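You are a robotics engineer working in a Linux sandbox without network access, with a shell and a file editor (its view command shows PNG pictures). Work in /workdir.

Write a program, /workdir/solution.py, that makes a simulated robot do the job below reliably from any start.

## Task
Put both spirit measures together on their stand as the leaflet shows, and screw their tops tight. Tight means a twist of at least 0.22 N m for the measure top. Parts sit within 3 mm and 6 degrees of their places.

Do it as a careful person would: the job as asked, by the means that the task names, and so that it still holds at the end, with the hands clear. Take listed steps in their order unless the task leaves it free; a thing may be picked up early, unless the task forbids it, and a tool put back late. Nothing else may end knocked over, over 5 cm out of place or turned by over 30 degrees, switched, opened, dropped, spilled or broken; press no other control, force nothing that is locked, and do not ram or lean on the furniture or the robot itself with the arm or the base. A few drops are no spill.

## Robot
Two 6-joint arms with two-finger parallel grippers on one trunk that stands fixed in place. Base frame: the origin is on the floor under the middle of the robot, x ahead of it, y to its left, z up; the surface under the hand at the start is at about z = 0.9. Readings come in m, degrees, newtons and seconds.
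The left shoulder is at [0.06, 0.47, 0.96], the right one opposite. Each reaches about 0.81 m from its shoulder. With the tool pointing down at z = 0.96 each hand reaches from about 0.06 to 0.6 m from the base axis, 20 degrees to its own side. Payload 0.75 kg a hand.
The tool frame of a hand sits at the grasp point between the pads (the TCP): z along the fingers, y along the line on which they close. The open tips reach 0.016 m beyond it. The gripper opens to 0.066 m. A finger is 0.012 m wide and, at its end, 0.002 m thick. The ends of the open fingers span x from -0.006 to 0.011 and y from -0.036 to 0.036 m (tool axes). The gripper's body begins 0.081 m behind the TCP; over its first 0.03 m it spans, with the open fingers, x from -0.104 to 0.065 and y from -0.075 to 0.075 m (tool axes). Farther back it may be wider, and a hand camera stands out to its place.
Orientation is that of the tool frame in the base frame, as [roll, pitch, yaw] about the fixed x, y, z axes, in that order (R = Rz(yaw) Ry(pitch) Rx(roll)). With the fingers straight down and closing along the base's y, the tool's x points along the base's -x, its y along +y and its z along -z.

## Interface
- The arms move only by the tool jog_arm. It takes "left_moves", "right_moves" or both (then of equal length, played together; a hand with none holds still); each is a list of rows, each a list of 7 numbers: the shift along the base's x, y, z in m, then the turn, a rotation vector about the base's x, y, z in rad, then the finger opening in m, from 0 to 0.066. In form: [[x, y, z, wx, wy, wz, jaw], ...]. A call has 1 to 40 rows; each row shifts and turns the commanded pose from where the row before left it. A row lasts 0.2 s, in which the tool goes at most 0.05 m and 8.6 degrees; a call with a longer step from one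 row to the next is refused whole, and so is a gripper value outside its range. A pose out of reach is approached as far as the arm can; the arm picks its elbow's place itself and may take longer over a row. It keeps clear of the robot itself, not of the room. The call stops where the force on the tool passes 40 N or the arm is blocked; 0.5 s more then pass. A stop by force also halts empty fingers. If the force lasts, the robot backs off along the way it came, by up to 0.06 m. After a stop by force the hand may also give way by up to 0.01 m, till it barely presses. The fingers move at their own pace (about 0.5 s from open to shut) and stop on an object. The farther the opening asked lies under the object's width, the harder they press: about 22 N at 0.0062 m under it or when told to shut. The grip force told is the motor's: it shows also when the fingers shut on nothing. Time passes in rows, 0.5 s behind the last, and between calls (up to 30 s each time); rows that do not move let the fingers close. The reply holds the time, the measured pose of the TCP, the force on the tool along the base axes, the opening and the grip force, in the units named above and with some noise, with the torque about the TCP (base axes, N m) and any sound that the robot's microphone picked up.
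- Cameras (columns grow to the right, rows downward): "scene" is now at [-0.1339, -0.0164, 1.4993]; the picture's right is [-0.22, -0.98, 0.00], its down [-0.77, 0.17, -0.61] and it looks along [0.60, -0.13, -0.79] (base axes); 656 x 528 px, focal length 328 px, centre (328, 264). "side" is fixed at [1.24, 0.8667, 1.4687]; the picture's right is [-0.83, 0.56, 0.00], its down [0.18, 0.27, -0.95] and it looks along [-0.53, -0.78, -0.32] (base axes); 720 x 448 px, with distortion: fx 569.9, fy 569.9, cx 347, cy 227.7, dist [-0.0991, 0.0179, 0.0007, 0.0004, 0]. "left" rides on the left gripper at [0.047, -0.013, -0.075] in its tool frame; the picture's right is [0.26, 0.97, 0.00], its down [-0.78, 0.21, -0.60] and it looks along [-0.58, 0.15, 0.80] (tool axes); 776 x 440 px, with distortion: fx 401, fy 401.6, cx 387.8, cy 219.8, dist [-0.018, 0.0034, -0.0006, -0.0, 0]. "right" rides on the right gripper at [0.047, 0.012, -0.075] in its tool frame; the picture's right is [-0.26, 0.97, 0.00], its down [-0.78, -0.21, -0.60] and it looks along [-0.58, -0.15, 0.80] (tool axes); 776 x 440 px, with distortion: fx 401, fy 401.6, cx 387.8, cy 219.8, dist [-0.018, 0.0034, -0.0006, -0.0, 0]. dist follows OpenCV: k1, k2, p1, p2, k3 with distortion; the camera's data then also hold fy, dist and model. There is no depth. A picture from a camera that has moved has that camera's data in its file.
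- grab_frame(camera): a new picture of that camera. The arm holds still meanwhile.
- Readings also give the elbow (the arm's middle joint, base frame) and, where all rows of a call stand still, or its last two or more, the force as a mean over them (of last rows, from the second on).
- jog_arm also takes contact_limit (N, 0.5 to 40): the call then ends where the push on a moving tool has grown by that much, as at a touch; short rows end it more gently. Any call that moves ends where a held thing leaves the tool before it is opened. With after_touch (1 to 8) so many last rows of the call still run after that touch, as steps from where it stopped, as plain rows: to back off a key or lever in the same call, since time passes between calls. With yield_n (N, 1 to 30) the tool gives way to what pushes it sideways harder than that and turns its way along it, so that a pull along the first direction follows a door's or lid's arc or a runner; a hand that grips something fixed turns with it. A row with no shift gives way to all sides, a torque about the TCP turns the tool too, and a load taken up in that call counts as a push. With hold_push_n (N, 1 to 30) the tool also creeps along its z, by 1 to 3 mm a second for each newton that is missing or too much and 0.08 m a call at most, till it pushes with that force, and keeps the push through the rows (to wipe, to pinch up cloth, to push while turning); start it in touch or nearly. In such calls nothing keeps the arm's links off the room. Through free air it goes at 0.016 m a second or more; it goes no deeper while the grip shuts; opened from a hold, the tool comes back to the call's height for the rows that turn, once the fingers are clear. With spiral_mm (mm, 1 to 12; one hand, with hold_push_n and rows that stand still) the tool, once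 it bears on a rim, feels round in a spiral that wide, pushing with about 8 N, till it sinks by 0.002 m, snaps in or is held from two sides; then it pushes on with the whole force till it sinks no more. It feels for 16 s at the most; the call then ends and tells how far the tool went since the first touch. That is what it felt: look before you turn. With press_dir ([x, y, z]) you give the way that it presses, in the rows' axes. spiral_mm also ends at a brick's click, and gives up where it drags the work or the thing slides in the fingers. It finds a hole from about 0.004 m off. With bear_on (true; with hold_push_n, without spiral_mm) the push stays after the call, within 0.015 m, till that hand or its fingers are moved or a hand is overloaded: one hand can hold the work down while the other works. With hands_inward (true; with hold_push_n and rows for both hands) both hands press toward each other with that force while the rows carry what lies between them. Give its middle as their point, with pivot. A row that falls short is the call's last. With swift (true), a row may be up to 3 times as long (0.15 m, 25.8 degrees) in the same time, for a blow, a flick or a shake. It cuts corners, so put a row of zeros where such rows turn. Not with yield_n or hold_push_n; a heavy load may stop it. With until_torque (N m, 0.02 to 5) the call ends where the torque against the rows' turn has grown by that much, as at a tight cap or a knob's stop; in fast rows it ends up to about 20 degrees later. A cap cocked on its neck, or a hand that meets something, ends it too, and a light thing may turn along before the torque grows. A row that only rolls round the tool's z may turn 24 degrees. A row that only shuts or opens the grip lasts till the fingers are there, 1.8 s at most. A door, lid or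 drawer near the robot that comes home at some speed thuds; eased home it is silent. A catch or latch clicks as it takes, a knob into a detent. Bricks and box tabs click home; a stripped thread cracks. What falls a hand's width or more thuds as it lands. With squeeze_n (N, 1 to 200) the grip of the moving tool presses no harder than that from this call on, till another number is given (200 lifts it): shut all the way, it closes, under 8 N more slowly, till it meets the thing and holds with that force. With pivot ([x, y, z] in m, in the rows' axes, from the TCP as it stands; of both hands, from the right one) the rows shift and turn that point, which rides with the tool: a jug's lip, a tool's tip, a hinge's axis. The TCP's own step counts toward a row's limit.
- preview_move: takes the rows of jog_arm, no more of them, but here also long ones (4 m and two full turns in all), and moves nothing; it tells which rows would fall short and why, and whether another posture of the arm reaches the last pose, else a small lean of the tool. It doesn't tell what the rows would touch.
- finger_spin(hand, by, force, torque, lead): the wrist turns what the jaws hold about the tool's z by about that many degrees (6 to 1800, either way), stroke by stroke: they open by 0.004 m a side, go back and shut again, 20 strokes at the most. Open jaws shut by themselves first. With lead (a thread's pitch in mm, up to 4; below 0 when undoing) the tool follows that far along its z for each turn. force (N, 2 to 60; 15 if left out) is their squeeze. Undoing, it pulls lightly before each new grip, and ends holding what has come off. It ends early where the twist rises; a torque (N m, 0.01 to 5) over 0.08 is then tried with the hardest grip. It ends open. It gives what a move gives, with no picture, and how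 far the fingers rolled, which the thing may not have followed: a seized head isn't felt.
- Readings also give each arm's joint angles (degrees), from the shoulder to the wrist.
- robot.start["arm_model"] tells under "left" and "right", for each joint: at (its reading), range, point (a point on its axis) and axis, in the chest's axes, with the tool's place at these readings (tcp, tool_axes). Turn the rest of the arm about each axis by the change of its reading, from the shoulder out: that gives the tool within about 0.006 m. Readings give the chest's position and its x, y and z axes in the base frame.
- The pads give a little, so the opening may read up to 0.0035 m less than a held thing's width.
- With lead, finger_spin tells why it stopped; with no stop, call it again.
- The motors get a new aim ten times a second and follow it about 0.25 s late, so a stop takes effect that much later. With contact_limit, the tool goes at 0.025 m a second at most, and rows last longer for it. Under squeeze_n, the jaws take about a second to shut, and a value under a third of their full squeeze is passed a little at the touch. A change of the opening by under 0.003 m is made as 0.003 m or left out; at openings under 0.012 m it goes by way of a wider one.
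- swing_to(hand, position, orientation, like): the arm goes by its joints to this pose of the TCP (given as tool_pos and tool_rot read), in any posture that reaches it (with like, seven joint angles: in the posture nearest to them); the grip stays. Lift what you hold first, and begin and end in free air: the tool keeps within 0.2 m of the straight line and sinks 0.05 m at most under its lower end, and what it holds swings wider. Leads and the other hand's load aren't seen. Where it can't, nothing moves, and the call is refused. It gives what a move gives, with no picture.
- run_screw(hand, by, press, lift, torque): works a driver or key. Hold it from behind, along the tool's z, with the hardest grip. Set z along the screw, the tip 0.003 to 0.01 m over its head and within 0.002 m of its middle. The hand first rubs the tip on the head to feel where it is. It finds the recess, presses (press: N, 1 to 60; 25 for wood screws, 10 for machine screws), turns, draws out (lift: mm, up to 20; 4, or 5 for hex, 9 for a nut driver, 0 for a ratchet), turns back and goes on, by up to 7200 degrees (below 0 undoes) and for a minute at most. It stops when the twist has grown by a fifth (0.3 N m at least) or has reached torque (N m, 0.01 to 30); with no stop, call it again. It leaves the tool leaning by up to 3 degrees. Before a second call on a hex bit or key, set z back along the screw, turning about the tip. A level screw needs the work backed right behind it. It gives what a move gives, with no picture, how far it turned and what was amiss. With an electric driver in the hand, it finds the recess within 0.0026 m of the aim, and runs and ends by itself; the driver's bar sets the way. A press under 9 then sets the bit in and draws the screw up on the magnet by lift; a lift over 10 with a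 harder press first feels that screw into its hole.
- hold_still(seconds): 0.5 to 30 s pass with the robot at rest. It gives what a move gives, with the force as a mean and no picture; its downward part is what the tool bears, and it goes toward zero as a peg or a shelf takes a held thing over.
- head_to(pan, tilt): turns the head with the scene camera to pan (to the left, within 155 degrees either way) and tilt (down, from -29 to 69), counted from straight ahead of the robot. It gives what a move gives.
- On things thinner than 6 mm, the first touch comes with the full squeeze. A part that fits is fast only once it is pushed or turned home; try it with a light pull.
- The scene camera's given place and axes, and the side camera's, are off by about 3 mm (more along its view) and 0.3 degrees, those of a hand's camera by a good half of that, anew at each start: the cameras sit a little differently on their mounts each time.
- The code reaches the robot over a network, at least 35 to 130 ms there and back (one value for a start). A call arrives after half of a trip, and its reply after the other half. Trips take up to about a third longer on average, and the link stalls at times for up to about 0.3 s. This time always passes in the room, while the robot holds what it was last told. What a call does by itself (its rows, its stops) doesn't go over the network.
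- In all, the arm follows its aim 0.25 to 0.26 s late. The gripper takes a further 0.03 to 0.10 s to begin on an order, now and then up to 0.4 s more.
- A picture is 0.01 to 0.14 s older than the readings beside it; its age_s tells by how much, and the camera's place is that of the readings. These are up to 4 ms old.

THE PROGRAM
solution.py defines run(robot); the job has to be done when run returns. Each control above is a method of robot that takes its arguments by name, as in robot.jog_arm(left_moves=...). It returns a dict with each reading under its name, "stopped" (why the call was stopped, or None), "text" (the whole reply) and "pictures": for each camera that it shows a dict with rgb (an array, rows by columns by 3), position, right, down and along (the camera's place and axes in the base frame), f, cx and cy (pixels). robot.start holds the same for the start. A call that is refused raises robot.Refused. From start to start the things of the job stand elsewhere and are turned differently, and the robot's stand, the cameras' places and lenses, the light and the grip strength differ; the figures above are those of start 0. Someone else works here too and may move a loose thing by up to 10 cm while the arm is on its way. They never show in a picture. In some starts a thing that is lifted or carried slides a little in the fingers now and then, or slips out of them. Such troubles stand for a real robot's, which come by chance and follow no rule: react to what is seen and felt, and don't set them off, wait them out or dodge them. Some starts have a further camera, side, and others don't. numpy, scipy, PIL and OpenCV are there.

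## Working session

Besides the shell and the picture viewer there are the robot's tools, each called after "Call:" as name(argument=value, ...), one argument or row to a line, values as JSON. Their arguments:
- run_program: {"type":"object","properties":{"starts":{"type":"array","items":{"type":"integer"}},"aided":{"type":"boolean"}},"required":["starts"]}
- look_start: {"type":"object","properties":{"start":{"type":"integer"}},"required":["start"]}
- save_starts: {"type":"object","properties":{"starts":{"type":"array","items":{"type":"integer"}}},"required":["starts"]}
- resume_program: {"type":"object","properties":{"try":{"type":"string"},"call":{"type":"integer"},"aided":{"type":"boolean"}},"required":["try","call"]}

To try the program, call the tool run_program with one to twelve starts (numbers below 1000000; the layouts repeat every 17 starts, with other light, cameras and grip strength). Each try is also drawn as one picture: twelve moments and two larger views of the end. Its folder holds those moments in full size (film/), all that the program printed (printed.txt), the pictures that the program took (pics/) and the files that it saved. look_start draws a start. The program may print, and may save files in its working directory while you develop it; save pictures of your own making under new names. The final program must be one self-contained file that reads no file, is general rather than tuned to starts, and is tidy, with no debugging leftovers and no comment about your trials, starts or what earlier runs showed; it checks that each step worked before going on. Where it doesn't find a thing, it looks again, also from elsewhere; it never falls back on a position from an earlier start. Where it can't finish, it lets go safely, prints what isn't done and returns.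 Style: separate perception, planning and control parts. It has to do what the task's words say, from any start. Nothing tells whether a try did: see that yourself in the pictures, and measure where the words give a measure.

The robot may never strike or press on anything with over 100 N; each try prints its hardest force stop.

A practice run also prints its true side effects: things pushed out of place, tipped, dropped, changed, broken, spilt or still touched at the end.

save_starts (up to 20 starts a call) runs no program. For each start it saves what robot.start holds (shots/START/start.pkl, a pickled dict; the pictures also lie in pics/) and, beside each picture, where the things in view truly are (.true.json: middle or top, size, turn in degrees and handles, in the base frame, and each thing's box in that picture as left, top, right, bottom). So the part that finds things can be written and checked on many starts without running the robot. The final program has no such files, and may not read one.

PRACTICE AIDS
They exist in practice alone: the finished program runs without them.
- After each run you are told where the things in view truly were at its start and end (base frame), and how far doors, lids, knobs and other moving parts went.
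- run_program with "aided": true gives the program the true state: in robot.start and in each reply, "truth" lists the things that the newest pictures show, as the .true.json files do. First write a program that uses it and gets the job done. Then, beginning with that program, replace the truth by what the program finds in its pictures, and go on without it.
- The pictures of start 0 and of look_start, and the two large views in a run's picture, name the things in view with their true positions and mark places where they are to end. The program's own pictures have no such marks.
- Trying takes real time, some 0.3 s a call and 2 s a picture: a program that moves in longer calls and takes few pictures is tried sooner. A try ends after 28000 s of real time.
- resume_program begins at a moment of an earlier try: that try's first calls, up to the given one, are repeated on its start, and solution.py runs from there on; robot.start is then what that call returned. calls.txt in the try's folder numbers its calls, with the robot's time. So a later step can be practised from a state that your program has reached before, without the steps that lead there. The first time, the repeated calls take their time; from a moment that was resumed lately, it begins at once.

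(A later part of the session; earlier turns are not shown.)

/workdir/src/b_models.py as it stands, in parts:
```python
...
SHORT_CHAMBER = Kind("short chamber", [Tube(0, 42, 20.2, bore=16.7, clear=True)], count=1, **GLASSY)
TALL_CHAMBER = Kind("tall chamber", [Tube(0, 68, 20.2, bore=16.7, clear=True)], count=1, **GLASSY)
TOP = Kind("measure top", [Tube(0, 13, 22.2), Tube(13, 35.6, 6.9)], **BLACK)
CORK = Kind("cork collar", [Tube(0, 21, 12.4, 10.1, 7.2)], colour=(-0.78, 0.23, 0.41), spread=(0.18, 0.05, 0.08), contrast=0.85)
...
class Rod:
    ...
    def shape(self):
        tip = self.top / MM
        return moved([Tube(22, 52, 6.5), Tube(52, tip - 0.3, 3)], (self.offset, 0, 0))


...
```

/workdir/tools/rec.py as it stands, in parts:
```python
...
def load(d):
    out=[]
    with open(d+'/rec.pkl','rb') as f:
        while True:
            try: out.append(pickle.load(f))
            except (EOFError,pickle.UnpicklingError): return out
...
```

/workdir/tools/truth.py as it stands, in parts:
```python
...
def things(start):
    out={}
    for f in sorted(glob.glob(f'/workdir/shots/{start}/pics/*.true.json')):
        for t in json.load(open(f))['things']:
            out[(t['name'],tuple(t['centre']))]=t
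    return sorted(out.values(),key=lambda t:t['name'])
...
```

```bash
cd /workdir; cat src/c_vision.py
```

```text
# ======================================================================================
# Perception
# ======================================================================================

DIRECTIONS = 8


def log_colours(rgb):
    red, green, blue = np.moveaxis(np.log(rgb + np.float32(4)), -1, 0)
    return np.stack([(red + green + blue) / 3, red - green, (red + green) / 2 - blue], -1)


class View:
    """One picture. Frames and points that are handed to it are in the camera's axes."""

    def __init__(self, picture, hand=None, opening=None):
        self.rgb, self.hand, self.opening = picture["rgb"], hand, opening
        axes = np.array([picture["right"], picture["down"], picture["along"]], float).T
        self.told = pose(picture["position"], Rotation.from_matrix(axes).as_matrix())
        self.focal = np.array([picture["f"], picture.get("fy", picture["f"])])
        self.centre = np.array([picture["cx"], picture["cy"]]) - 0.5
        self.distortion = np.array(picture.get("dist", np.zeros(5)), float)
        self.size = np.array(self.rgb.shape[1::-1])
        self.image = cv2.GaussianBlur(np.sqrt(self.rgb.astype(np.float32) + 4) * 16, (0, 0), 0.7)
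        self.blockers = []      # (shape, its frame): what may stand in front of other things
        self._responses = {}

    def behind(self, shape, frame):
        other = copy.copy(self)
        other.blockers = self.blockers + [(shape, frame)]
        return other

    def unblocked(self):
        other = copy.copy(self)
        other.blockers = []
        return other

    def project(self, points):
        depth = np.maximum(points[..., 2], 0.005)
        x, y = np.clip(points[..., 0] / depth, -2, 2), np.clip(points[..., 1] / depth, -2, 2)
        square, (k1, k2, p1, p2, _) = x * x + y * y, self.distortion
        gain = 1 + square * (k1 + square * k2)
        bent = np.stack([x * gain + 2 * p1 * x * y + p2 * (square + 2 * x * x),
                         y * gain + 2 * p2 * x * y + p1 * (square + 2 * y * y)], -1)
        return bent * self.focal + self.centre

    def shows(self, points, margin=3):
        pixels = self.project(points)
        free = ((pixels > margin) & (pixels < self.size - 1 - margin)).all(1)
        for shape, frame in self.blockers:
            back = inverse(frame)
            free &= ~hidden(shape, apply(back, points), back[:3, 3])
        return free

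    def outline(self, shape, frame, spacing=3.0):
        """The visible edge points of a shape, their normals in the picture, and the share in view."""
        eye = inverse(frame)[:3, 3]
        step = spacing * max(frame[2, 3], 0.05) / self.focal[0]
        points, tangents = map(np.vstack, zip(*(solid.edges(eye, step) for solid in shape)))
        front = ~hidden(shape, points, eye)
        free = front & self.shows(apply(frame, points))
        points, tangents = points[free], tangents[free]
        along = self.project(apply(frame, points + 1e-4 * tangents)) - self.project(apply(frame, points))
        normals = along[:, ::-1] * (-1, 1) / (length(along)[:, None] + 1e-12)
        return points, normals, free.sum() / max(front.sum(), 1)

    def sample(self, image, pixels):
        grid = np.asarray(pixels, np.float32)
        return cv2.remap(image, grid[..., 0], grid[..., 1], cv2.INTER_LINEAR, borderMode=cv2.BORDER_REPLICATE)

    def nearest_edges(self, pixels, normals, reach):
        """How far along each normal the likeliest edge lies, and how clear it is (0 to 1)."""
        offsets = np.arange(-reach - 1, reach + 1.01, 0.5)
        line = pixels[:, None] + offsets[:, None] * normals[:, None]
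        sideways = (normals[:, ::-1] * (1, -1))[:, None]
        profile = sum(self.sample(self.image, line + k * sideways) for k in (-1, 0, 1)) / 3
        slope = np.sqrt(((profile[:, 2:] - profile[:, :-2]) ** 2).mean(-1))
        before, here, after, offsets = slope[:, :-2], slope[:, 1:-1], slope[:, 2:], offsets[2:-2]
        peak = (here >= before) & (here >= after) & (here > 1.8)
        merit = peak * np.sqrt(np.minimum(here, 20)) * np.exp(-0.5 * (offsets / (0.6 * reach)) ** 2)
        best = np.arange(len(pixels)), merit.argmax(1)
        bend = np.minimum(before[best] - 2 * here[best] + after[best], -1e-6)
        found = merit[best] > 0
        return (found * (offsets[best[1]] + 0.25 * (before[best] - after[best]) / bend),
                found * np.minimum(here[best] / 8, 1))

    def responses(self, slack):
        """Per edge direction, how well the picture has such an edge within slack pixels."""
        if slack not in self._responses:
            smooth = cv2.GaussianBlur(self.image, (0, 0), 0.3 + 0.3 * slack)
            across, down = cv2.Sobel(smooth, -1, 1, 0) / 8, cv2.Sobel(smooth, -1, 0, 1) / 8
            slopes = [cv2.transform(cv2.pow(across * float(np.cos(a)) + down * float(np.sin(a)), 2),
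                                    np.full((1, 3), 1 / 3)) for a in np.arange(DIRECTIONS) * np.pi / DIRECTIONS]
            maps = []
            for k, slope in enumerate(slopes):
                total = slope + slopes[k - DIRECTIONS // 2] + 3.0
                match = np.clip(2 * slope / total - 1, 0, 1)
                maps.append(cv2.dilate(match, np.ones((2 * slack - 1,) * 2, np.uint8)) * 0.6 + match * 0.4)
            self._responses[slack] = np.stack(maps)
        return self._responses[slack]

    @cached_property
    def tints(self):
        """Each pixel's log brightness, redness and yellowness against the table near it."""
        colours = log_colours(cv2.GaussianBlur(self.rgb.astype(np.float32), (0, 0), 1.3))
        small = cv2.resize(colours, None, fx=1 / 8, fy=1 / 8, interpolation=cv2.INTER_AREA)
        bright = small[small[..., 0] > np.percentile(small[..., 0], 65)]
        table = np.median(bright, 0)
        plain = (small[..., 0] > table[0] - 0.5) & (length(small[..., 1:] - table[1:]) < 0.05)
        weight = plain[..., None] * np.ones(3, np.float32)
        near = cv2.GaussianBlur((small - table) * weight, (0, 0), 6) / (cv2.GaussianBlur(weight, (0, 0), 6) + 0.02)
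        return colours - table - cv2.resize(near, tuple(map(int, self.size)))

    def at(self, points):
        """Row and column of the pixels that show the points."""
        column, row = np.moveaxis(np.clip(self.project(points) + 0.5, 0, self.size - 1).astype(int), -1, 0)
        return row, column

    def scores(self, shape, frame, steps, slack=2, count=90):
        """How well the outline of a shape meets edges, for each of many small nudges of it."""
        points, normals, share = self.outline(shape, frame)
        if share < 0.2 or len(points) < 8:
            return np.zeros(len(steps))
        some = np.linspace(0, len(points) - 1, min(count, len(points))).astype(int)
        bins = np.round(np.arctan2(normals[some, 1], normals[some, 0]) * DIRECTIONS / np.pi).astype(int)
        arms = points[some] @ frame[:3, :3].T
        spins = np.stack([np.cross(axis, arms) for axis in np.eye(3)]).reshape(3, -1)
        seen = frame[:3, 3] + arms + steps[:, None, :3] + (steps[:, 3:] @ spins).reshape(len(steps), -1, 3)
        return self.responses(slack)[(bins % DIRECTIONS, *self.at(seen))].mean(1)


@dataclass
class Fit:
    frame: np.ndarray           # of the thing, in the camera's axes
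    evidence: np.ndarray        # six equations [A | b] that a nudge of this frame should meet
    support: float              # share of the visible outline that lies on edges
    share: float                # share of the outline that is in view


def fit_shape(view, shape, frame, doubt, reaches=(6, 4, 3, 2, 2), expected=None):
    """Draws the outline of a shape onto the edges of a picture.

    doubt is the covariance of the frame around the expected one (by default, the first guess).
    """
    expected, prior = frame if expected is None else expected, np.linalg.inv(doubt)
    for reach in reaches:
        points, normals, share = view.outline(shape, frame)
        if len(points) < 10:
            return Fit(frame, np.zeros((6, 7)), 0.0, share)
        seen = apply(frame, points)
        miss, clarity = view.nearest_edges(view.project(seen), normals, reach)
        slope = np.c_[normals, -(normals * seen[:, :2]).sum(1) / seen[:, 2]] * view.focal[0] / seen[:, 2:]
        slope = np.c_[slope, np.cross(seen - frame[:3, 3], slope)]
        step, worth = np.zeros(6), min(1.0, 40 / len(points)) / 0.35 ** 2
        for _ in range(4):
            weight = worth * clarity / (1 + ((miss - slope @ step) / (0.3 * reach)) ** 2)
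            step = np.linalg.solve(slope.T @ (slope * weight[:, None]) + prior,
                                   slope.T @ (weight * miss) + prior @ difference(frame, expected))
        frame = nudged(frame, step)
    miss = miss - slope @ step
    evidence = np.linalg.qr(np.c_[slope, miss] * np.sqrt(weight)[:, None], mode="r")[:6]
    on_edge = np.minimum(clarity * 2.5, 1) * np.exp(-0.5 * (miss / 0.9) ** 2)
    return Fit(frame, evidence, float(on_edge.mean()), share)


def locate(view, shape, frame, doubt, trials=3000, starts=3):
    """Finds a shape that is expected at a frame, trying many poses within the doubt first."""
    chance, root = np.random.default_rng(0), np.linalg.cholesky(doubt)
    blur = np.sqrt(doubt[0, 0] + doubt[1, 1]) * view.focal[0] / frame[2, 3]
    slack = int(np.clip(blur / 6, 2, 4))
    draws = chance.normal(size=(trials, 6)) * 1.3
    scores = view.scores(shape, frame, draws @ root.T, slack)
    fits = []
    for draw in draws[np.argsort(-scores)[:starts]]:
        near = draw + chance.normal(size=(400, 6)) * np.geomspace(0.03, 0.4, 400)[:, None]
        best = near[view.scores(shape, frame, near @ root.T, slack).argmax()]
        fits.append(fit_shape(view, shape, nudged(frame, root @ best), doubt, (2 * slack, 4, 3, 2, 2), frame))
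    return max(fits, key=lambda fit: fit.support * np.sqrt(fit.share))


def doubt_of(frame, shift, tilt, spin=None):
    """A covariance for a nudge of a frame, from spreads along and about its own axes."""
    spreads = np.r_[np.broadcast_to(shift, 3), tilt, tilt, tilt if spin is None else spin]
    both = np.kron(np.eye(2), frame[:3, :3])
    return both @ np.diag(spreads ** 2) @ both.T


def colour_of(view, kind, frame):
    """Log brightness, redness and yellowness of a thing against the table round it."""
    eye = inverse(frame)[:3, 3]
    own = kind.skin[~hidden(kind.shape, kind.skin, eye)]
    angle = np.linspace(0, 2 * np.pi, 24, endpoint=False)
    around = np.vstack([np.c_[np.cos(angle) * r, np.sin(angle) * r, 0 * angle - kind.foot]
                        for r in kind.radius + np.array([0.012, 0.025, 0.04])])
    colours = []
    for points in (own, around):
        points = apply(frame, points)
        points = points[view.shows(points)]
        if len(points) < 4:
            return np.full(3, np.inf)
        colours.append(view.tints[view.at(points)])
    own, around = colours
    return np.median(own, 0) - np.median(around[around[:, 0] >= np.median(around[:, 0])], 0)


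def colour_match(view, kind, frame):
    off = length((colour_of(view, kind, frame) - kind.colour) / kind.spread)
    return float(np.exp(-0.5 * max(off - 1.5, 0) ** 2))


def merit_of(view, kind, fit):
    """About 1 where a thing of this kind truly is, by its outline and its colour."""
    return fit.support / kind.contrast * colour_match(view, kind, fit.frame)


def likely_places(view, into, kind, low, high):
    """Places on the table where the picture has the colour of a kind, grouped into small cells."""
    step = 2.5 * MM if kind is not STAND else 5 * MM
    places = np.stack(np.meshgrid(np.arange(low[0], high[0], step), np.arange(low[1], high[1], step),
                                  [TABLE + kind.foot]), -1).reshape(-1, 3)
    seen = apply(into, places + kind.probes.mean(0))
    pixels, farthest = view.project(seen), 0.55 if view.hand else 1.3
    places = places[((pixels > 0) & (pixels < view.size)).all(1) & (length(seen) < farthest)]
    places = places[view.shows(apply(into, places + kind.probes.mean(0)))]
    alike = length((view.tints - kind.colour) / kind.spread) < 2.6
    places = places[alike[view.at(apply(into, places[:, None] + kind.probes))].mean(1) > 0.3]
    cells, members = np.unique(np.floor(places[:, :2] / 0.05), axis=0, return_inverse=True)
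    return [places[members.ravel() == k] for k in range(len(cells))]


def search_table(view, camera, kind, low, high, keep=5):
    """Looks for things of a kind within a rectangle of the table: (merit, thing), the best first."""
    into, guesses = inverse(camera), []
    yaws = np.arange(0, np.pi, 10 * DEG) if kind.period else [0.0]
    for places in likely_places(view, into, kind, low, high):
        middle = places.mean(0)
        steps = np.c_[(places - middle) @ into[:3, :3].T, 0 * places]
        for yaw in yaws:
            scores = view.scores(kind.shape, into @ pose(middle, turn(2, yaw)), steps)
            guesses.append((scores.max(), places[scores.argmax()], yaw))
    finds, tried = [], []
    for score, place, yaw in sorted(guesses, key=lambda guess: -guess[0]):
        if score < 0.2 or len(finds) >= keep:
            break
        frame = into @ pose(place, turn(2, yaw))
        if all(length(place - other) > 0.015 for other in tried) and colour_match(view, kind, frame) > 0.05:
            tried.append(place)
            doubt = doubt_of(frame, (0.01, 0.01, 0.003), 0.7 * DEG, 10 * DEG if kind.period else 0.1 * DEG)
            fit = fit_shape(view, kind.shape, frame, doubt, (4, 3, 2, 2))
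            finds.append((merit_of(view, kind, fit), Thing(kind, place_of(camera @ fit.frame))))
    return sorted(finds, key=lambda find: -find[0])
```

```bash
cd /workdir; cat src/d_world.py src/d_world2.py
```

```text
def told_pose(reply, hand):
    rotation = Rotation.from_euler("xyz", reply[hand + "_tool_rot"], degrees=True)
    return pose(reply[hand + "_tool_pos"], rotation.as_matrix())


@dataclass(eq=False)
class Thing:
    """Something that stands on the table."""
    kind: Kind
    place: np.ndarray           # x, y and heading

    @property
    def frame(self):
        return pose((*self.place[:2], TABLE + self.kind.foot), turn(2, self.place[2]))


@dataclass
class Sighting:
    hand: str
    joints: np.ndarray
    thing: Thing                # None for the hand's own fingers
    frame: np.ndarray
    evidence: np.ndarray


class Rig:
    """Learns how the arms truly stand from what their cameras see.

    Each arm has 15 unknowns: six joint offsets, the shift of its shoulder, and the nudge of its
    camera on the hand. They are solved for together with the places of all things sighted.
    """

    SPREAD = np.r_[[0.02, 0.007, 0.007, 0.05, 0.025, 0.03], [4 * MM] * 3, [2 * MM] * 3, [0.004] * 3]
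    FLOOR = np.diag(np.r_[[0.15 * MM] * 3, [0.002] * 3] ** 2)

    def __init__(self, start):
        self.mount = {hand: inverse(told_pose(start, hand)) @ View(start["pictures"][hand]).told
                      for hand in HANDS}
        self.errors = {hand: np.zeros(15) for hand in HANDS}
        self.sightings = []

    def true_tool(self, hand, joints):
        errors = self.errors[hand]
        return forward_kinematics(SHOULDER[hand] + errors[6:9], joints + errors[:6])

    def joints_for(self, hand, tool):
        errors = self.errors[hand]
        return inverse_kinematics(SHOULDER[hand] + errors[6:9], tool) - errors[:6]

    def camera_on_hand(self, hand):
        return nudged(self.mount[hand], self.errors[hand][9:])

    def joints_of(self, view):
        return inverse_kinematics(SHOULDER[view.hand], view.told @ inverse(self.mount[view.hand]))

    def camera(self, view):
        if view.hand is None:
            return view.told
        return self.true_tool(view.hand, self.joints_of(view)) @ self.camera_on_hand(view.hand)

    def record(self, view, thing, fit):
        root = fit.evidence[:, :6]
        damping = np.linalg.cholesky(np.eye(6) + root @ self.FLOOR @ root.T)
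        self.sightings.append(Sighting(view.hand, self.joints_of(view), thing, fit.frame,
                                       np.linalg.solve(damping, fit.evidence)))

    def forget(self, thing):
        self.sightings = [s for s in self.sightings if s.thing is not thing]

    def _misfit(self, errors, places):
        """For each sighting, with its own row of unknowns: six residuals in standard deviations."""
        seen = self.sightings
        shoulders = np.array([SHOULDER[s.hand] for s in seen]) + errors[:, 6:9]
        tools = forward_kinematics(shoulders, np.array([s.joints for s in seen]) + errors[:, :6])
        cameras = tools @ nudged(np.array([self.mount[s.hand] for s in seen]), errors[:, 9:])
        heights = [TABLE + s.thing.kind.foot if s.thing else 0 for s in seen]
        frames = pose(np.c_[places[:, :2], heights], turn(2, places[:, 2]))
        frames = np.where(np.array([s.thing is None for s in seen])[:, None, None], tools, frames)
        steps = difference(np.array([s.frame for s in seen]), inverse(cameras) @ frames)
        evidence = np.array([s.evidence for s in seen])
        return np.einsum("nij,nj->ni", evidence[..., :6], steps) - evidence[..., 6]

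    def adjust(self, rounds=4):
        """Robust least squares over all sightings; returns how badly each of them fits."""
        things = list(dict.fromkeys(s.thing for s in self.sightings))
        values = np.concatenate([self.errors[hand] for hand in HANDS]
                                + [thing.place if thing else np.zeros(3) for thing in things])
        columns = np.array([np.r_[15 * HANDS.index(s.hand) + np.arange(15),
                                  30 + 3 * things.index(s.thing) + np.arange(3)] for s in self.sightings])
        stiffness = np.r_[self.SPREAD, self.SPREAD, np.tile([0.5, 0.5, 0.5], len(things))] ** -2.0
        for tolerance in np.geomspace(3.0 ** (rounds - 2), 3, rounds):
            own = values[columns]
            misfit = self._misfit(own[:, :15], own[:, 15:])
            slopes = np.zeros((len(own), 6, len(values)))
            for k, probe in enumerate(np.eye(18) * 1e-6):
                changed = self._misfit(own[:, :15] + probe[:15], own[:, 15:] + probe[15:])
                slopes[np.arange(len(own)), :, columns[:, k]] = (changed - misfit) / 1e-6
            weights = 1 / np.sqrt(1 + (length(misfit) / tolerance) ** 2)
            slopes = (slopes * weights[:, None, None]).reshape(-1, len(values))
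            pull = slopes.T @ (misfit * weights[:, None]).ravel()
            pull[:30] += stiffness[:30] * values[:30]
            values = values - np.linalg.solve(slopes.T @ slopes + np.diag(stiffness), pull)
        self.errors = dict(zip(HANDS, values[:30].reshape(2, 15)))
        for thing, place in zip(things, values[30:].reshape(-1, 3)):
            if thing:
                thing.place = place
        return length(self._misfit(values[columns][:, :15], values[columns][:, 15:]))


def place_of(frame):
    return np.r_[frame[:2, 3], heading(frame)]


class Bench:
    """What is known about the table: the stand, the parts on its rods, and the loose parts."""

    def __init__(self, rig):
        self.rig = rig
        self.stand = None
        self.loose = []
        self.stacks = {rod: [] for rod in RODS}

    def seen_from(self, view, frame):
        return inverse(self.rig.camera(view)) @ frame

    def stacked(self):
        """The shape of the parts on the rods, in the frame of the stand."""
        return [solid for rod in RODS for kind in self.stacks[rod] for solid in moved(kind.shape, rod.seat(kind))]

    def behind_stand(self, view):
        """The view, with the stand and its parts counted among what blocks it."""
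        return view.behind(STAND.shape + self.stacked(), self.seen_from(view, self.stand.frame))

    def find_stand(self, view):
        finds = search_table(view, view.told, STAND, (0.2, -0.35), (0.75, 0.35), keep=3)
        if finds and finds[0][0] > 0.7:
            self.stand = finds[0][1]
        return self.stand is not None

    def learn_fingers(self, view):
        """Sights the hand's own fingers, which tells how the camera sits on it."""
        frame = inverse(self.rig.camera_on_hand(view.hand))
        fit = locate(view.unblocked(), [FingerTips(view.opening)], frame, doubt_of(frame, 2 * MM, 0.004))
        if fit.support > 0.7:
            self.rig.record(view, None, fit)
            self.rig.adjust()

    def learn_arm(self, view):
        """Sights the stand with an arm whose errors may still be large."""
        frame = self.seen_from(view, self.stand.frame)
        swing = np.vstack([np.cross(np.eye(3), frame[:3, 3] + (0, 0, 0.08)).T, np.eye(3)])
        known = any(s.hand == view.hand and s.thing for s in self.rig.sightings)
        doubt = swing @ swing.T * (0.02 if known else 0.035) ** 2 + doubt_of(frame, 0.005, 0.003, 0.02)
        fit = locate(view, STAND.shape, frame, doubt, trials=12000)
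        if fit.support > 0.6:
            self.rig.record(view, self.stand, fit)
            self.rig.adjust(6)
        return fit.support > 0.6

    def face_stand(self, views):
        """Settles which of the rods is the tall one; tells whether the stand had to be turned round."""
        tip = [Tube(SHORT_ROD.top / MM + 3, TALL_ROD.top / MM, 3)]
        lead = 0
        for view in views:
            for side in (1, -1):
                frame = self.seen_from(view, self.stand.frame @ pose((side * TALL_ROD.offset, 0, 0)))
                fit = fit_shape(view, tip, frame, doubt_of(frame, 0.5 * MM, 0.005), (4, 3, 2))
                lead += side * (fit.support - 0.4) * (fit.share > 0.6)
        self.stand.place[2] += np.pi * (lead < 0)
        return lead < 0

    def sight(self, view, thing, spread):
        """Fits a loose thing near its known place; returns the merit and the fit."""
        frame = self.seen_from(view, thing.frame)
        spin = 4 * DEG if thing.kind.period else 0.1 * DEG
        doubt = doubt_of(frame, (spread, spread, 1.5 * MM), 0.5 * DEG, spin)
        fit = locate(view, thing.kind.shape, frame, doubt, trials=500, starts=1)
        return merit_of(view, thing.kind, fit), fit

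    def missing(self, kind):
        known = [thing.kind for thing in self.loose] + sum(self.stacks.values(), [])
        return kind.count - known.count(kind)

    def discover(self, views, low, high):
        """Adds the parts that are missing and that the views agree on."""
        views = [self.behind_stand(view) for view in views]
        finds = [find for view in views for kind in PARTS if self.missing(kind)
                 for find in search_table(view, self.rig.camera(view), kind, low, high) if find[0] > 0.55]
        rated = []
        for _, thing in sorted(finds, key=lambda find: -find[0]):
            if not any(other.kind is thing.kind and length(other.place[:2] - thing.place[:2]) < 0.012
                       for _, other, _ in rated):
                rated.append(self._rate(views, thing))
        for rating, thing, looks in sorted(rated, key=lambda entry: -entry[0]):
            room = all(length(other.place[:2] - thing.place[:2]) > min(other.kind.radius, 0.02) + 0.012
                       for other in self.loose)
            if rating > 0.62 and room and self.missing(thing.kind):
                self.loose.append(thing)
                for view, merit, fit in looks:
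                    if merit > 0.7:
                        self.rig.record(view, thing, fit)
        self.rig.adjust(5)
        return rated

    def _rate(self, views, thing):
        looks = []
        for view in views:
            frame = self.seen_from(view, thing.frame)
            if length(frame[:3, 3]) < 0.55 and view.shows(apply(frame, thing.kind.skin)).mean() > 0.6:
                looks.append((view, *self.sight(view, thing, 3 * MM)))
        merits = np.array([merit for _, merit, _ in looks] + [0.4])
        weights = np.array([fit.share * 0.3 / length(fit.frame[:3, 3]) for _, _, fit in looks] + [0.25])
        return np.average(merits, weights=weights), thing, looks
```

```bash
cd /workdir; cat src/e_plan.py src/f_arm.py; cat solution.py; cat tools/rec.py
```

```text
# ======================================================================================
# Planning
# ======================================================================================

REACH = 0.59                    # from shoulder to wrist, with the elbow still a little bent
CRUISE = 1.105                  # height of the TCP at which the fingers clear the rods
JOINT_LIMITS = np.array([(-100, 100), (-85, 78), (0, 160), (-120, 120), (12, 122), (-168, 168)]) * DEG


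def reachable(hand, tools, reach=REACH):
    joints = inverse_kinematics(SHOULDER[hand], tools)
    stretch = length(tools[..., :3, 3] - WRIST_TO_TCP * tools[..., :3, 2] - SHOULDER[hand])
    return (stretch <= reach) & ((joints > JOINT_LIMITS[:, 0]) & (joints < JOINT_LIMITS[:, 1])).all(-1)


def bearing(hand, point):
    return np.arctan2(point[1] - SHOULDER[hand][1], point[0] - SHOULDER[hand][0])


def stance_of(hand, tool):
    """A pose as bearing, distance and height from the shoulder, yaw against the bearing, and tilt."""
    x, y, z = tool[:3, 3]
    yaw, course = np.arctan2(-tool[0, 1], tool[1, 1]), bearing(hand, (x, y))
    tilt = np.arctan2(tool[0, 2] * np.cos(yaw) + tool[1, 2] * np.sin(yaw), -tool[2, 2])
    return np.array([course, length(tool[:2, 3] - SHOULDER[hand][:2]), z, wrap(yaw - course), tilt])


def tool_of(hand, stance):
    course, distance, z, yaw, tilt = stance
    x, y = SHOULDER[hand][:2] + distance * np.array([np.cos(course), np.sin(course)])
    return pose((x, y, z), pointing(course + yaw, tilt))


def drawn_in(hand, stance):
    """The stance, brought towards the shoulder as far as is needed to reach it."""
    _, distance, z, yaw, tilt = stance
    rise = z + WRIST_TO_TCP * np.cos(tilt) - SHOULDER[hand][2]
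    lean = WRIST_TO_TCP * np.sin(tilt)
    farthest = lean * np.cos(yaw) + np.sqrt(REACH ** 2 - rise ** 2 - (lean * np.sin(yaw)) ** 2)
    return np.r_[stance[0], min(distance, farthest), stance[2:]]


def route(hand, start, goal, height=CRUISE):
    """Poses that lead up from the start, across at a safe height and down to the goal."""
    first, last = stance_of(hand, start), stance_of(hand, goal)
    high = [drawn_in(hand, np.r_[end[:2], max(end[2], height), end[3:]]) for end in (first, last)]
    poses = []
    for a, b in zip([first] + high, high + [last]):
        scale = np.array([0.03 / max(a[1], b[1]), 0.03, 0.025, 6 * DEG, 5 * DEG])
        count = int(np.ceil(length((b - a) / scale) - 0.1))
        poses += [tool_of(hand, drawn_in(hand, a + (b - a) * (k + 1) / count)) for k in range(count)]
    return poses + [goal]


# ======================================================================================
# Control
# ======================================================================================

class Arm:
    """Moves one arm through true poses, making up for the sag and the friction of its joints."""

    PLAY = np.array([2.5, 13.0, 5.0, 1.5, 4.0, 2.0]) * 1e-3    # command needed to start a joint

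    def __init__(self, robot, rig, hand):
        self.robot, self.rig, self.hand = robot, rig, hand
        self.reply = robot.start
        self.command = told_pose(self.reply, hand)
        self.slack = np.zeros(6)
        self.opening = FULL_OPENING

    @property
    def joints(self):
        return inverse_kinematics(SHOULDER[self.hand], told_pose(self.reply, self.hand))

    @property
    def tool(self):
        return self.rig.true_tool(self.hand, self.joints)

    @property
    def gap(self):
        return self.reply[self.hand + "_finger_gap"]

    @property
    def force(self):
        return np.array(self.reply[self.hand + "_wrist_force"])

    def accept(self, reply, restart=False):
        """Takes in a reply; after a stop the robot commands the pose that it has reached."""
        self.reply = reply
        if restart or reply["stopped"]:
            self.command, self.slack = told_pose(reply, self.hand), np.zeros(6)
        return not reply["stopped"]

    def send(self, rows, **options):
        for first in range(0, len(rows), 40):
            moves = {self.hand + "_moves": [[*map(float, row), float(self.opening)] for row in rows[first:first + 40]]}
            if not self.accept(self.robot.jog_arm(**moves, **options)):
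                return False
        return True

    def follow(self, poses, rest=1, **options):
        """Goes through closely spaced poses; tells whether it came to the end without a stop."""
        shoulder, previous, rows = SHOULDER[self.hand], self.joints, []
        sag = inverse_kinematics(shoulder, self.command) - previous - self.slack
        for joints in self.rig.joints_for(self.hand, np.array(poses)):
            self.slack = np.clip(self.slack + 12 * (joints - previous), -self.PLAY, self.PLAY)
            command = forward_kinematics(shoulder, joints + sag + self.slack)
            step = difference(self.command, command)
            count = int(max(length(step[:3]) / 0.048, length(step[3:]) / (8.4 * DEG))) + 1
            rows += [step / count] * count
            self.command, previous = command, joints
        return self.send(rows + [np.zeros(6)] * rest, **options)

    def move(self, target, pace=0.025, **options):
        """Goes along a straight line, by pace in each row."""
        start = self.tool
        step = difference(start, target)
        count = int(max(length(step[:3]) / pace, length(step[3:]) / (5 * DEG))) + 1
        return self.follow([nudged(start, step * (k + 1) / count) for k in range(count)], **options)

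    def settle(self, target, sideways=0.3 * MM, upright=1.5 * MM, tries=5):
        """Corrects the pose until the tool is on the target within the given margins."""
        for _ in range(tries):
            step = difference(self.tool, target)
            step[2] *= abs(step[2]) > upright
            step[3:] *= length(step[3:]) > 0.5 * DEG
            if length(step[:2]) < sideways and not step[2:].any():
                return True
            self.move(nudged(self.tool, step), rest=0)
        return False

    def set_fingers(self, opening, squeeze=None, rows=1):
        self.opening = min(opening, FULL_OPENING)
        self.send([np.zeros(6)] * rows, **({"squeeze_n": squeeze} if squeeze else {}))

    def look(self):
        view = View(self.robot.grab_frame(camera=self.hand)["pictures"][self.hand], self.hand, self.gap)
        view.blockers.append((blinkers(self.gap), inverse(self.rig.camera_on_hand(self.hand))))
        return view


import sys; sys.path[:0]=['/workdir','/workdir/tools']
from lib import *
from rec import Rec,say
np.set_printoptions(precision=1,suppress=True,linewidth=200)
def run(robot):
    robot=Rec(robot);rig=Rig(robot.start);arms={h:Arm(robot,rig,h) for h in HANDS}
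    def go(h,T):
        a=arms[h];a.follow(route(h,a.tool,tool_of(h,drawn_in(h,stance_of(h,T)))))
    park=lambda h:tool_of(h,[0,.2,1.15,0,0])
    for h in HANDS: go(h,park(h))
    robot.head_to(pan=0,tilt=48);g=robot.grab_frame(camera='scene')
    t=[t for t in g['truth'] if 'stand' in t['name']][0];S=np.array(t['centre'][:2])
    for h,s in (('left',1),('right',-1)):
        a=arms[h]
        for yaw,back,tilt,z in ((-50*s,.13,15,1.11),(-5*s,.12,10,1.11)):
            yaw*=DEG;go(h,pose((*(S-back*np.array([np.cos(yaw),np.sin(yaw)])),z),pointing(yaw,tilt*DEG)));a.look()
        for dx,y in ((-.22,.17),(-.06,.2),(-.06,.5),(-.22,.5)):
            T=pose((S[0]+dx,y*s,1.11),pointing(0,15*DEG));go(h,T);a.look()
            if y==.2 and robot.start['clock']>=0:
                T=a.tool;rng=np.random.default_rng(1)
                for k in range(3):
                    T2=shifted(T,np.r_[rng.normal(size=2)*.002,0]);n=robot.n;ok=a.settle(T2);say(h,ok,robot.n-n,difference(T2,a.tool)*1000)
        go(h,park(h))
import pickle,time
class Rec:
    """Records every call and reply to rec.pkl."""
    def __init__(s,robot):
        s._r=robot;s.start=robot.start;s.Refused=robot.Refused;s._f=open('rec.pkl','wb');s.n=0;s.note('start',{},robot.start)
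    def note(s,*a): pickle.dump(a,s._f);s._f.flush()
    def __getattr__(s,name):
        def call(**kw):
            s.n+=1
            try: r=getattr(s._r,name)(**kw)
            except s.Refused as e: s.note(name,kw,str(e));raise
            s.note(name,kw,r);s.last=r;return r
        return call
def load(d):
    out=[]
    with open(d+'/rec.pkl','rb') as f:
        while True:
            try: out.append(pickle.load(f))
            except (EOFError,pickle.UnpicklingError): return out
def say(*a):
    with open('log.txt','a') as f: print(*a,file=f)
```

View /workdir/start0/pics/000_scene.png

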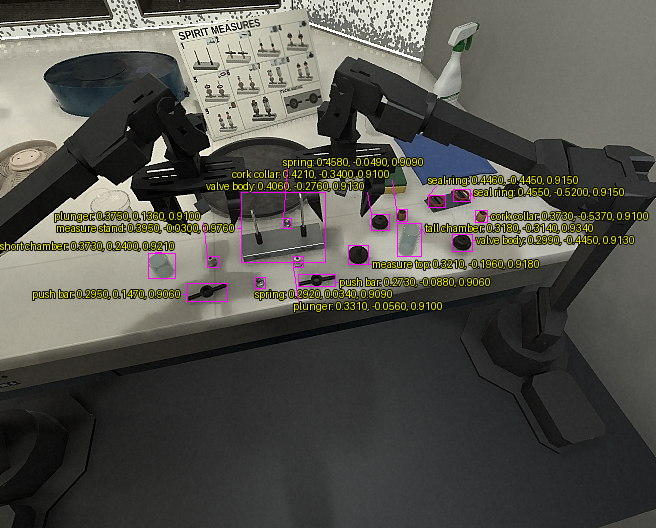

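```bash
cd /workdir; cat /tmp/t5.py; ls view | head -80; ls runs | tr '\n' ' '; ls shots | tr '\n' ' '; cat tools/mont.py
```

```text
import sys; sys.path[:0]=['/workdir','/workdir/tools']
from rec import load
from lib import *
import time,pickle
np.set_printoptions(precision=1,suppress=True,linewidth=200)
for s in sys.argv[1:]:
    R=load(f'runs/013_start{s}');rig=Rig(R[0][2]);b=Bench(rig);G=[(kw['camera'],r) for n,kw,r in R if n=='grab_frame']
    truth=list({(t['name'],tuple(t['centre'])):t for c,r in G for t in r['truth']}.values());st=[t for t in truth if 'stand' in t['name']][0]
    t0=time.time();b.find_stand(View(G[0][1]['pictures']['scene']));t1=time.time()
    V=[View(r['pictures'][c],c,.066) for c,r in G[1:]]
    for again in (0,1):
        for i in (0,1,6,7):
            v=V[i];b.learn_fingers(v);v.blockers=[(blinkers(.066),inverse(rig.camera_on_hand(v.hand)))];b.learn_arm(v)
        if not b.face_stand([V[i] for i in (0,1,6,7)]): break
        rig.sightings=[]
    for v in V: v.blockers=[(blinkers(.066),inverse(rig.camera_on_hand(v.hand)))]
    t2=time.time();rated=b.discover(V,(b.stand.place[0]-.2,-.78),(b.stand.place[0]+.2,.6))
    A=[];B=[];bad=[]
    for t in b.loose+[b.stand]:
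        d=[length(t.place[:2]-x['centre'][:2]) for x in truth];x=truth[np.argmin(d)]
        if min(d)<.025 and x['name']==t.kind.name: A.append(t.place[:2]);B.append(x['centre'][:2])
        else: bad.append((t.kind.name,t.place[:2].round(2).tolist()))
    A=np.array(A);B=np.array(B);Rr=Rotation.align_vectors(np.c_[B-B.mean(0),0*B[:,0]],np.c_[A-A.mean(0),0*B[:,0]])[0];e=length(Rr.apply(np.c_[A-A.mean(0),0*B[:,0]])[:,:2]-B+B.mean(0))*1000
    acc=sorted((round(r,2),t.kind.name) for r,t,l in rated if t in b.loose)[:2];rej=sorted((round(r,2),t.kind.name,round(min(length(t.place[:2]-o.place[:2]) for o in b.loose),2)) for r,t,l in rated if t not in b.loose)[-2:]
    print(s,again,f'{wrap(b.stand.place[2]-st["yaw"]*DEG)/DEG:.1f}',len(b.loose),bad,f'err {np.median(e):.1f} {e.max():.1f}',*[f'{a[0]} {a[1]}' for a in acc],'| rej',*[f'{a[0]} {a[1]} {a[2]}' for a in rej],f'{t1-t0:.0f} {t2-t1:.0f} {time.time()-t2:.0f}s',np.percentile(rig.adjust(),[50,90]))
    pickle.dump((rig.errors,b.stand.place,[(t.kind.name,t.place) for t in b.loose]),open(f'view/lay{s}.pkl','wb'))
a.png
b.png
ba.pkl
lay0.pkl
lay1.pkl
lay10.pkl
lay11.pkl
lay2.pkl
lay3.pkl
lay4.pkl
lay5.pkl
lay6.pkl
lay7.pkl
lay8.pkl
lay9.pkl
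m.png
m0.png
m1.png
m2.png
002_start1 003_start0 004_start0 005_start0 006_start0 007_start0 008_start0 009_start0 010_start0 010_start14 010_start2 010_start7 011_start0 012_start0 012_start2 012_start7 013_start0 013_start1 013_start10 013_start11 013_start2 013_start3 013_start4 013_start5 013_start6 013_start7 013_start8 013_start9 0 1 10 11 12 13 14 15 16 2 3 4 5 6 7 8 9 import sys
from PIL import Image, ImageDraw
def mont(files,out,cols=2,rot=False,scale=1,crop=None):
    ims=[Image.open(f).convert('RGB') for f in files]
    if crop: ims=[i.crop(crop) for i in ims]
    if rot: ims=[i.rotate(180) for i in ims]
    if scale!=1: ims=[i.resize((int(i.width*scale),int(i.height*scale)),Image.LANCZOS) for i in ims]
    w=max(i.width for i in ims);h=max(i.height for i in ims)
    M=Image.new('RGB',(w*cols,h*((len(ims)+cols-1)//cols)))
    for k,i in enumerate(ims):
        ImageDraw.Draw(i).text((3,3),files[k].split('/')[-1],fill=(255,255,0))
        M.paste(i,((k%cols)*w,(k//cols)*h))
    M.save(out)
if __name__=='__main__':
    import argparse
    a=argparse.ArgumentParser();a.add_argument('f',nargs='+');a.add_argument('-o',default='/workdir/view/m.png');a.add_argument('-c',type=int,default=2);a.add_argument('-r',action='store_true');a.add_argument('-s',type=float,default=1);a.add_argument('--crop',type=int,nargs=4)
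    a=a.parse_args();mont(a.f,a.o,a.c,a.r,a.s,a.crop)
```

```bash
cd /workdir; ls shots/12 shots/12/pics; cat tools/truth.py | head -30; python3 -c "
import json,glob
for f in sorted(glob.glob('shots/12/pics/*.true.json'))[:1]:
    d=json.load(open(f));print(f);print(json.dumps(d)[:1200])
"; python3 -c "import matplotlib; print(matplotlib.__version__)"
```

```text
shots/12:
pics
start.pkl

shots/12/pics:
000_left.json
000_left.png
000_left.true.json
000_right.json
000_right.png
000_right.true.json
000_scene.json
000_scene.png
000_scene.true.json
000_side.json
000_side.png
000_side.true.json
import json,glob,sys
def things(start):
    out={}
    for f in sorted(glob.glob(f'/workdir/shots/{start}/pics/*.true.json')):
        for t in json.load(open(f))['things']:
            out[(t['name'],tuple(t['centre']))]=t
    return sorted(out.values(),key=lambda t:t['name'])
if __name__=='__main__':
    for s in range(17):
        T=things(s)
        print(s,len(T),' | '.join(f"{t['name'].split()[-1][:4]} {t['centre'][0]:.2f},{t['centre'][1]:.2f}"+(f" yaw{t['yaw']:.0f} z{t['foot_top_z'][0]}" if 'stand' in t['name'] else '')+(f" T{t['tilt']}" if t['tilt'] else '') for t in T))
shots/12/pics/000_left.true.json
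{"time_s": 0.0, "things": [{"name": "measure stand", "centre": [0.415, 0.073, 0.976], "size": [0.19, 0.07, 0.152], "yaw": -92.0, "tilt": 0, "foot_top_z": [0.9, 1.052], "box": [22, 17, 326, 232]}, {"name": "push bar", "centre": [0.265, 0.103, 0.906], "size": [0.084, 0.024, 0.012], "yaw": -99.0, "tilt": 0, "foot_top_z": [0.9, 0.912]}, {"name": "spring", "centre": [0.346, 0.193, 0.909], "size": [0.019, 0.018, 0.018], "yaw": -82.0, "tilt": 0, "foot_top_z": [0.9, 0.918], "box": [355, 37, 384, 72]}, {"name": "valve body", "centre": [0.297, -0.326, 0.913], "size": [0.043, 0.041, 0.026], "yaw": -64.0, "tilt": 0, "foot_top_z": [0.9, 0.926]}, {"name": "seal ring", "centre": [0.469, -0.362, 0.915], "size": [0.043, 0.042, 0.005], "yaw": -71.0, "tilt": 0, "foot_top_z": [0.913, 0.918]}, {"name": "plunger", "centre": [0.319, 0.107, 0.91], "size": [0.022, 0.021, 0.02], "yaw": -125.0, "tilt": 0, "foot_top_z": [0.9, 0.92]}, {"name": "short chamber", "centre": [0.397, 0.394, 0.921], "size": [0.041, 0.04, 0.042], "yaw": 114.0, "tilt": 0, "foot_top_z": [0.9, 0.942], "box": [558, 148, 626, 199]}, {"name": "cork collar", "centre": [0.319, -0.15, 0.91], "size": [0.025, 0.024, 0.021], "yaw": -45.0, "tilt":Traceback (most recent call last):
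  File "<string>", line 1, in <module>
    import matplotlib; print(matplotlib.__version__)
    ^^^^^^^^^^^^^^^^^
ModuleNotFoundError: No module named 'matplotlib'
```

```bash
cd /workdir; cat > tools/plot.py <<'E'
import sys; sys.path[:0]=['/workdir','/workdir/tools']
import numpy as np,cv2,pickle,os
from truth import things
COL={'push bar':(0,0,0),'spring':(120,120,120),'valve body':(120,0,0),'seal ring':(0,0,255),'plunger':(0,160,160),'short chamber':(255,160,0),'tall chamber':(255,0,160),'measure top':(0,120,0),'cork collar':(30,110,180)}
RAD={'push bar':12,'spring':9,'valve body':21,'seal ring':21,'plunger':11,'short chamber':20,'tall chamber':20,'measure top':22,'cork collar':12}
S=400
def px(p): return (int((0.55-p[1])*S),int((0.72-p[0])*S))
def canvas():
    im=np.full((int(.55*S),int(1.3*S),3),255,np.uint8)
    for y in (.47,-.47): cv2.circle(im,px((.06,y)),int(.51*S),(200,200,255),1);cv2.circle(im,px((.06,y)),int(.7*S),(200,255,200),1)
    cv2.rectangle(im,(0,0),im.shape[1::-1],(0,0,0),1);cv2.line(im,px((.21,1)),px((.21,-1)),(180,180,180),1)
    return im
def draw(im,name,p,yaw):
    if name=='measure stand':
        d=np.array([np.cos(yaw),np.sin(yaw)]);n=d[::-1]*(1,-1)
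        cv2.polylines(im,[np.array([px(p+d*a*.095+n*b*.035) for a,b in((1,1),(1,-1),(-1,-1),(-1,1))])],True,(0,0,0),1);cv2.circle(im,px(p+d*.052),3,(255,0,160),-1);cv2.circle(im,px(p-d*.052),2,(255,160,0),-1)
    elif name in COL:
        cv2.circle(im,px(p),int(RAD[name]*S/1000),COL[name],-1 if name!='seal ring' else 2)
        if name=='push bar': d=np.array([np.cos(yaw),np.sin(yaw)])*.042;cv2.line(im,px(p-d),px(p+d),0,2)
if __name__=='__main__':
    ims=[]
    for s in range(18):
        im=canvas()
        if s<12:
            e,st,L=pickle.load(open(f'view/lay{s}.pkl','rb'))
            for n,p in L+[('measure stand',st)]: draw(im,n,p[:2],p[2])
        elif s<17:
            for t in things(s): draw(im,t['name'],np.array(t['centre'][:2]),np.radians(t['yaw']))
        cv2.putText(im,str(s),(4,16),0,.6,(0,0,0),1);ims.append(im)
    cv2.imwrite('view/m.png',np.vstack([np.hstack(ims[i:i+3]) for i in range(0,18,3)]))
E
python3 tools/plot.py
```

```text
(no output)
```

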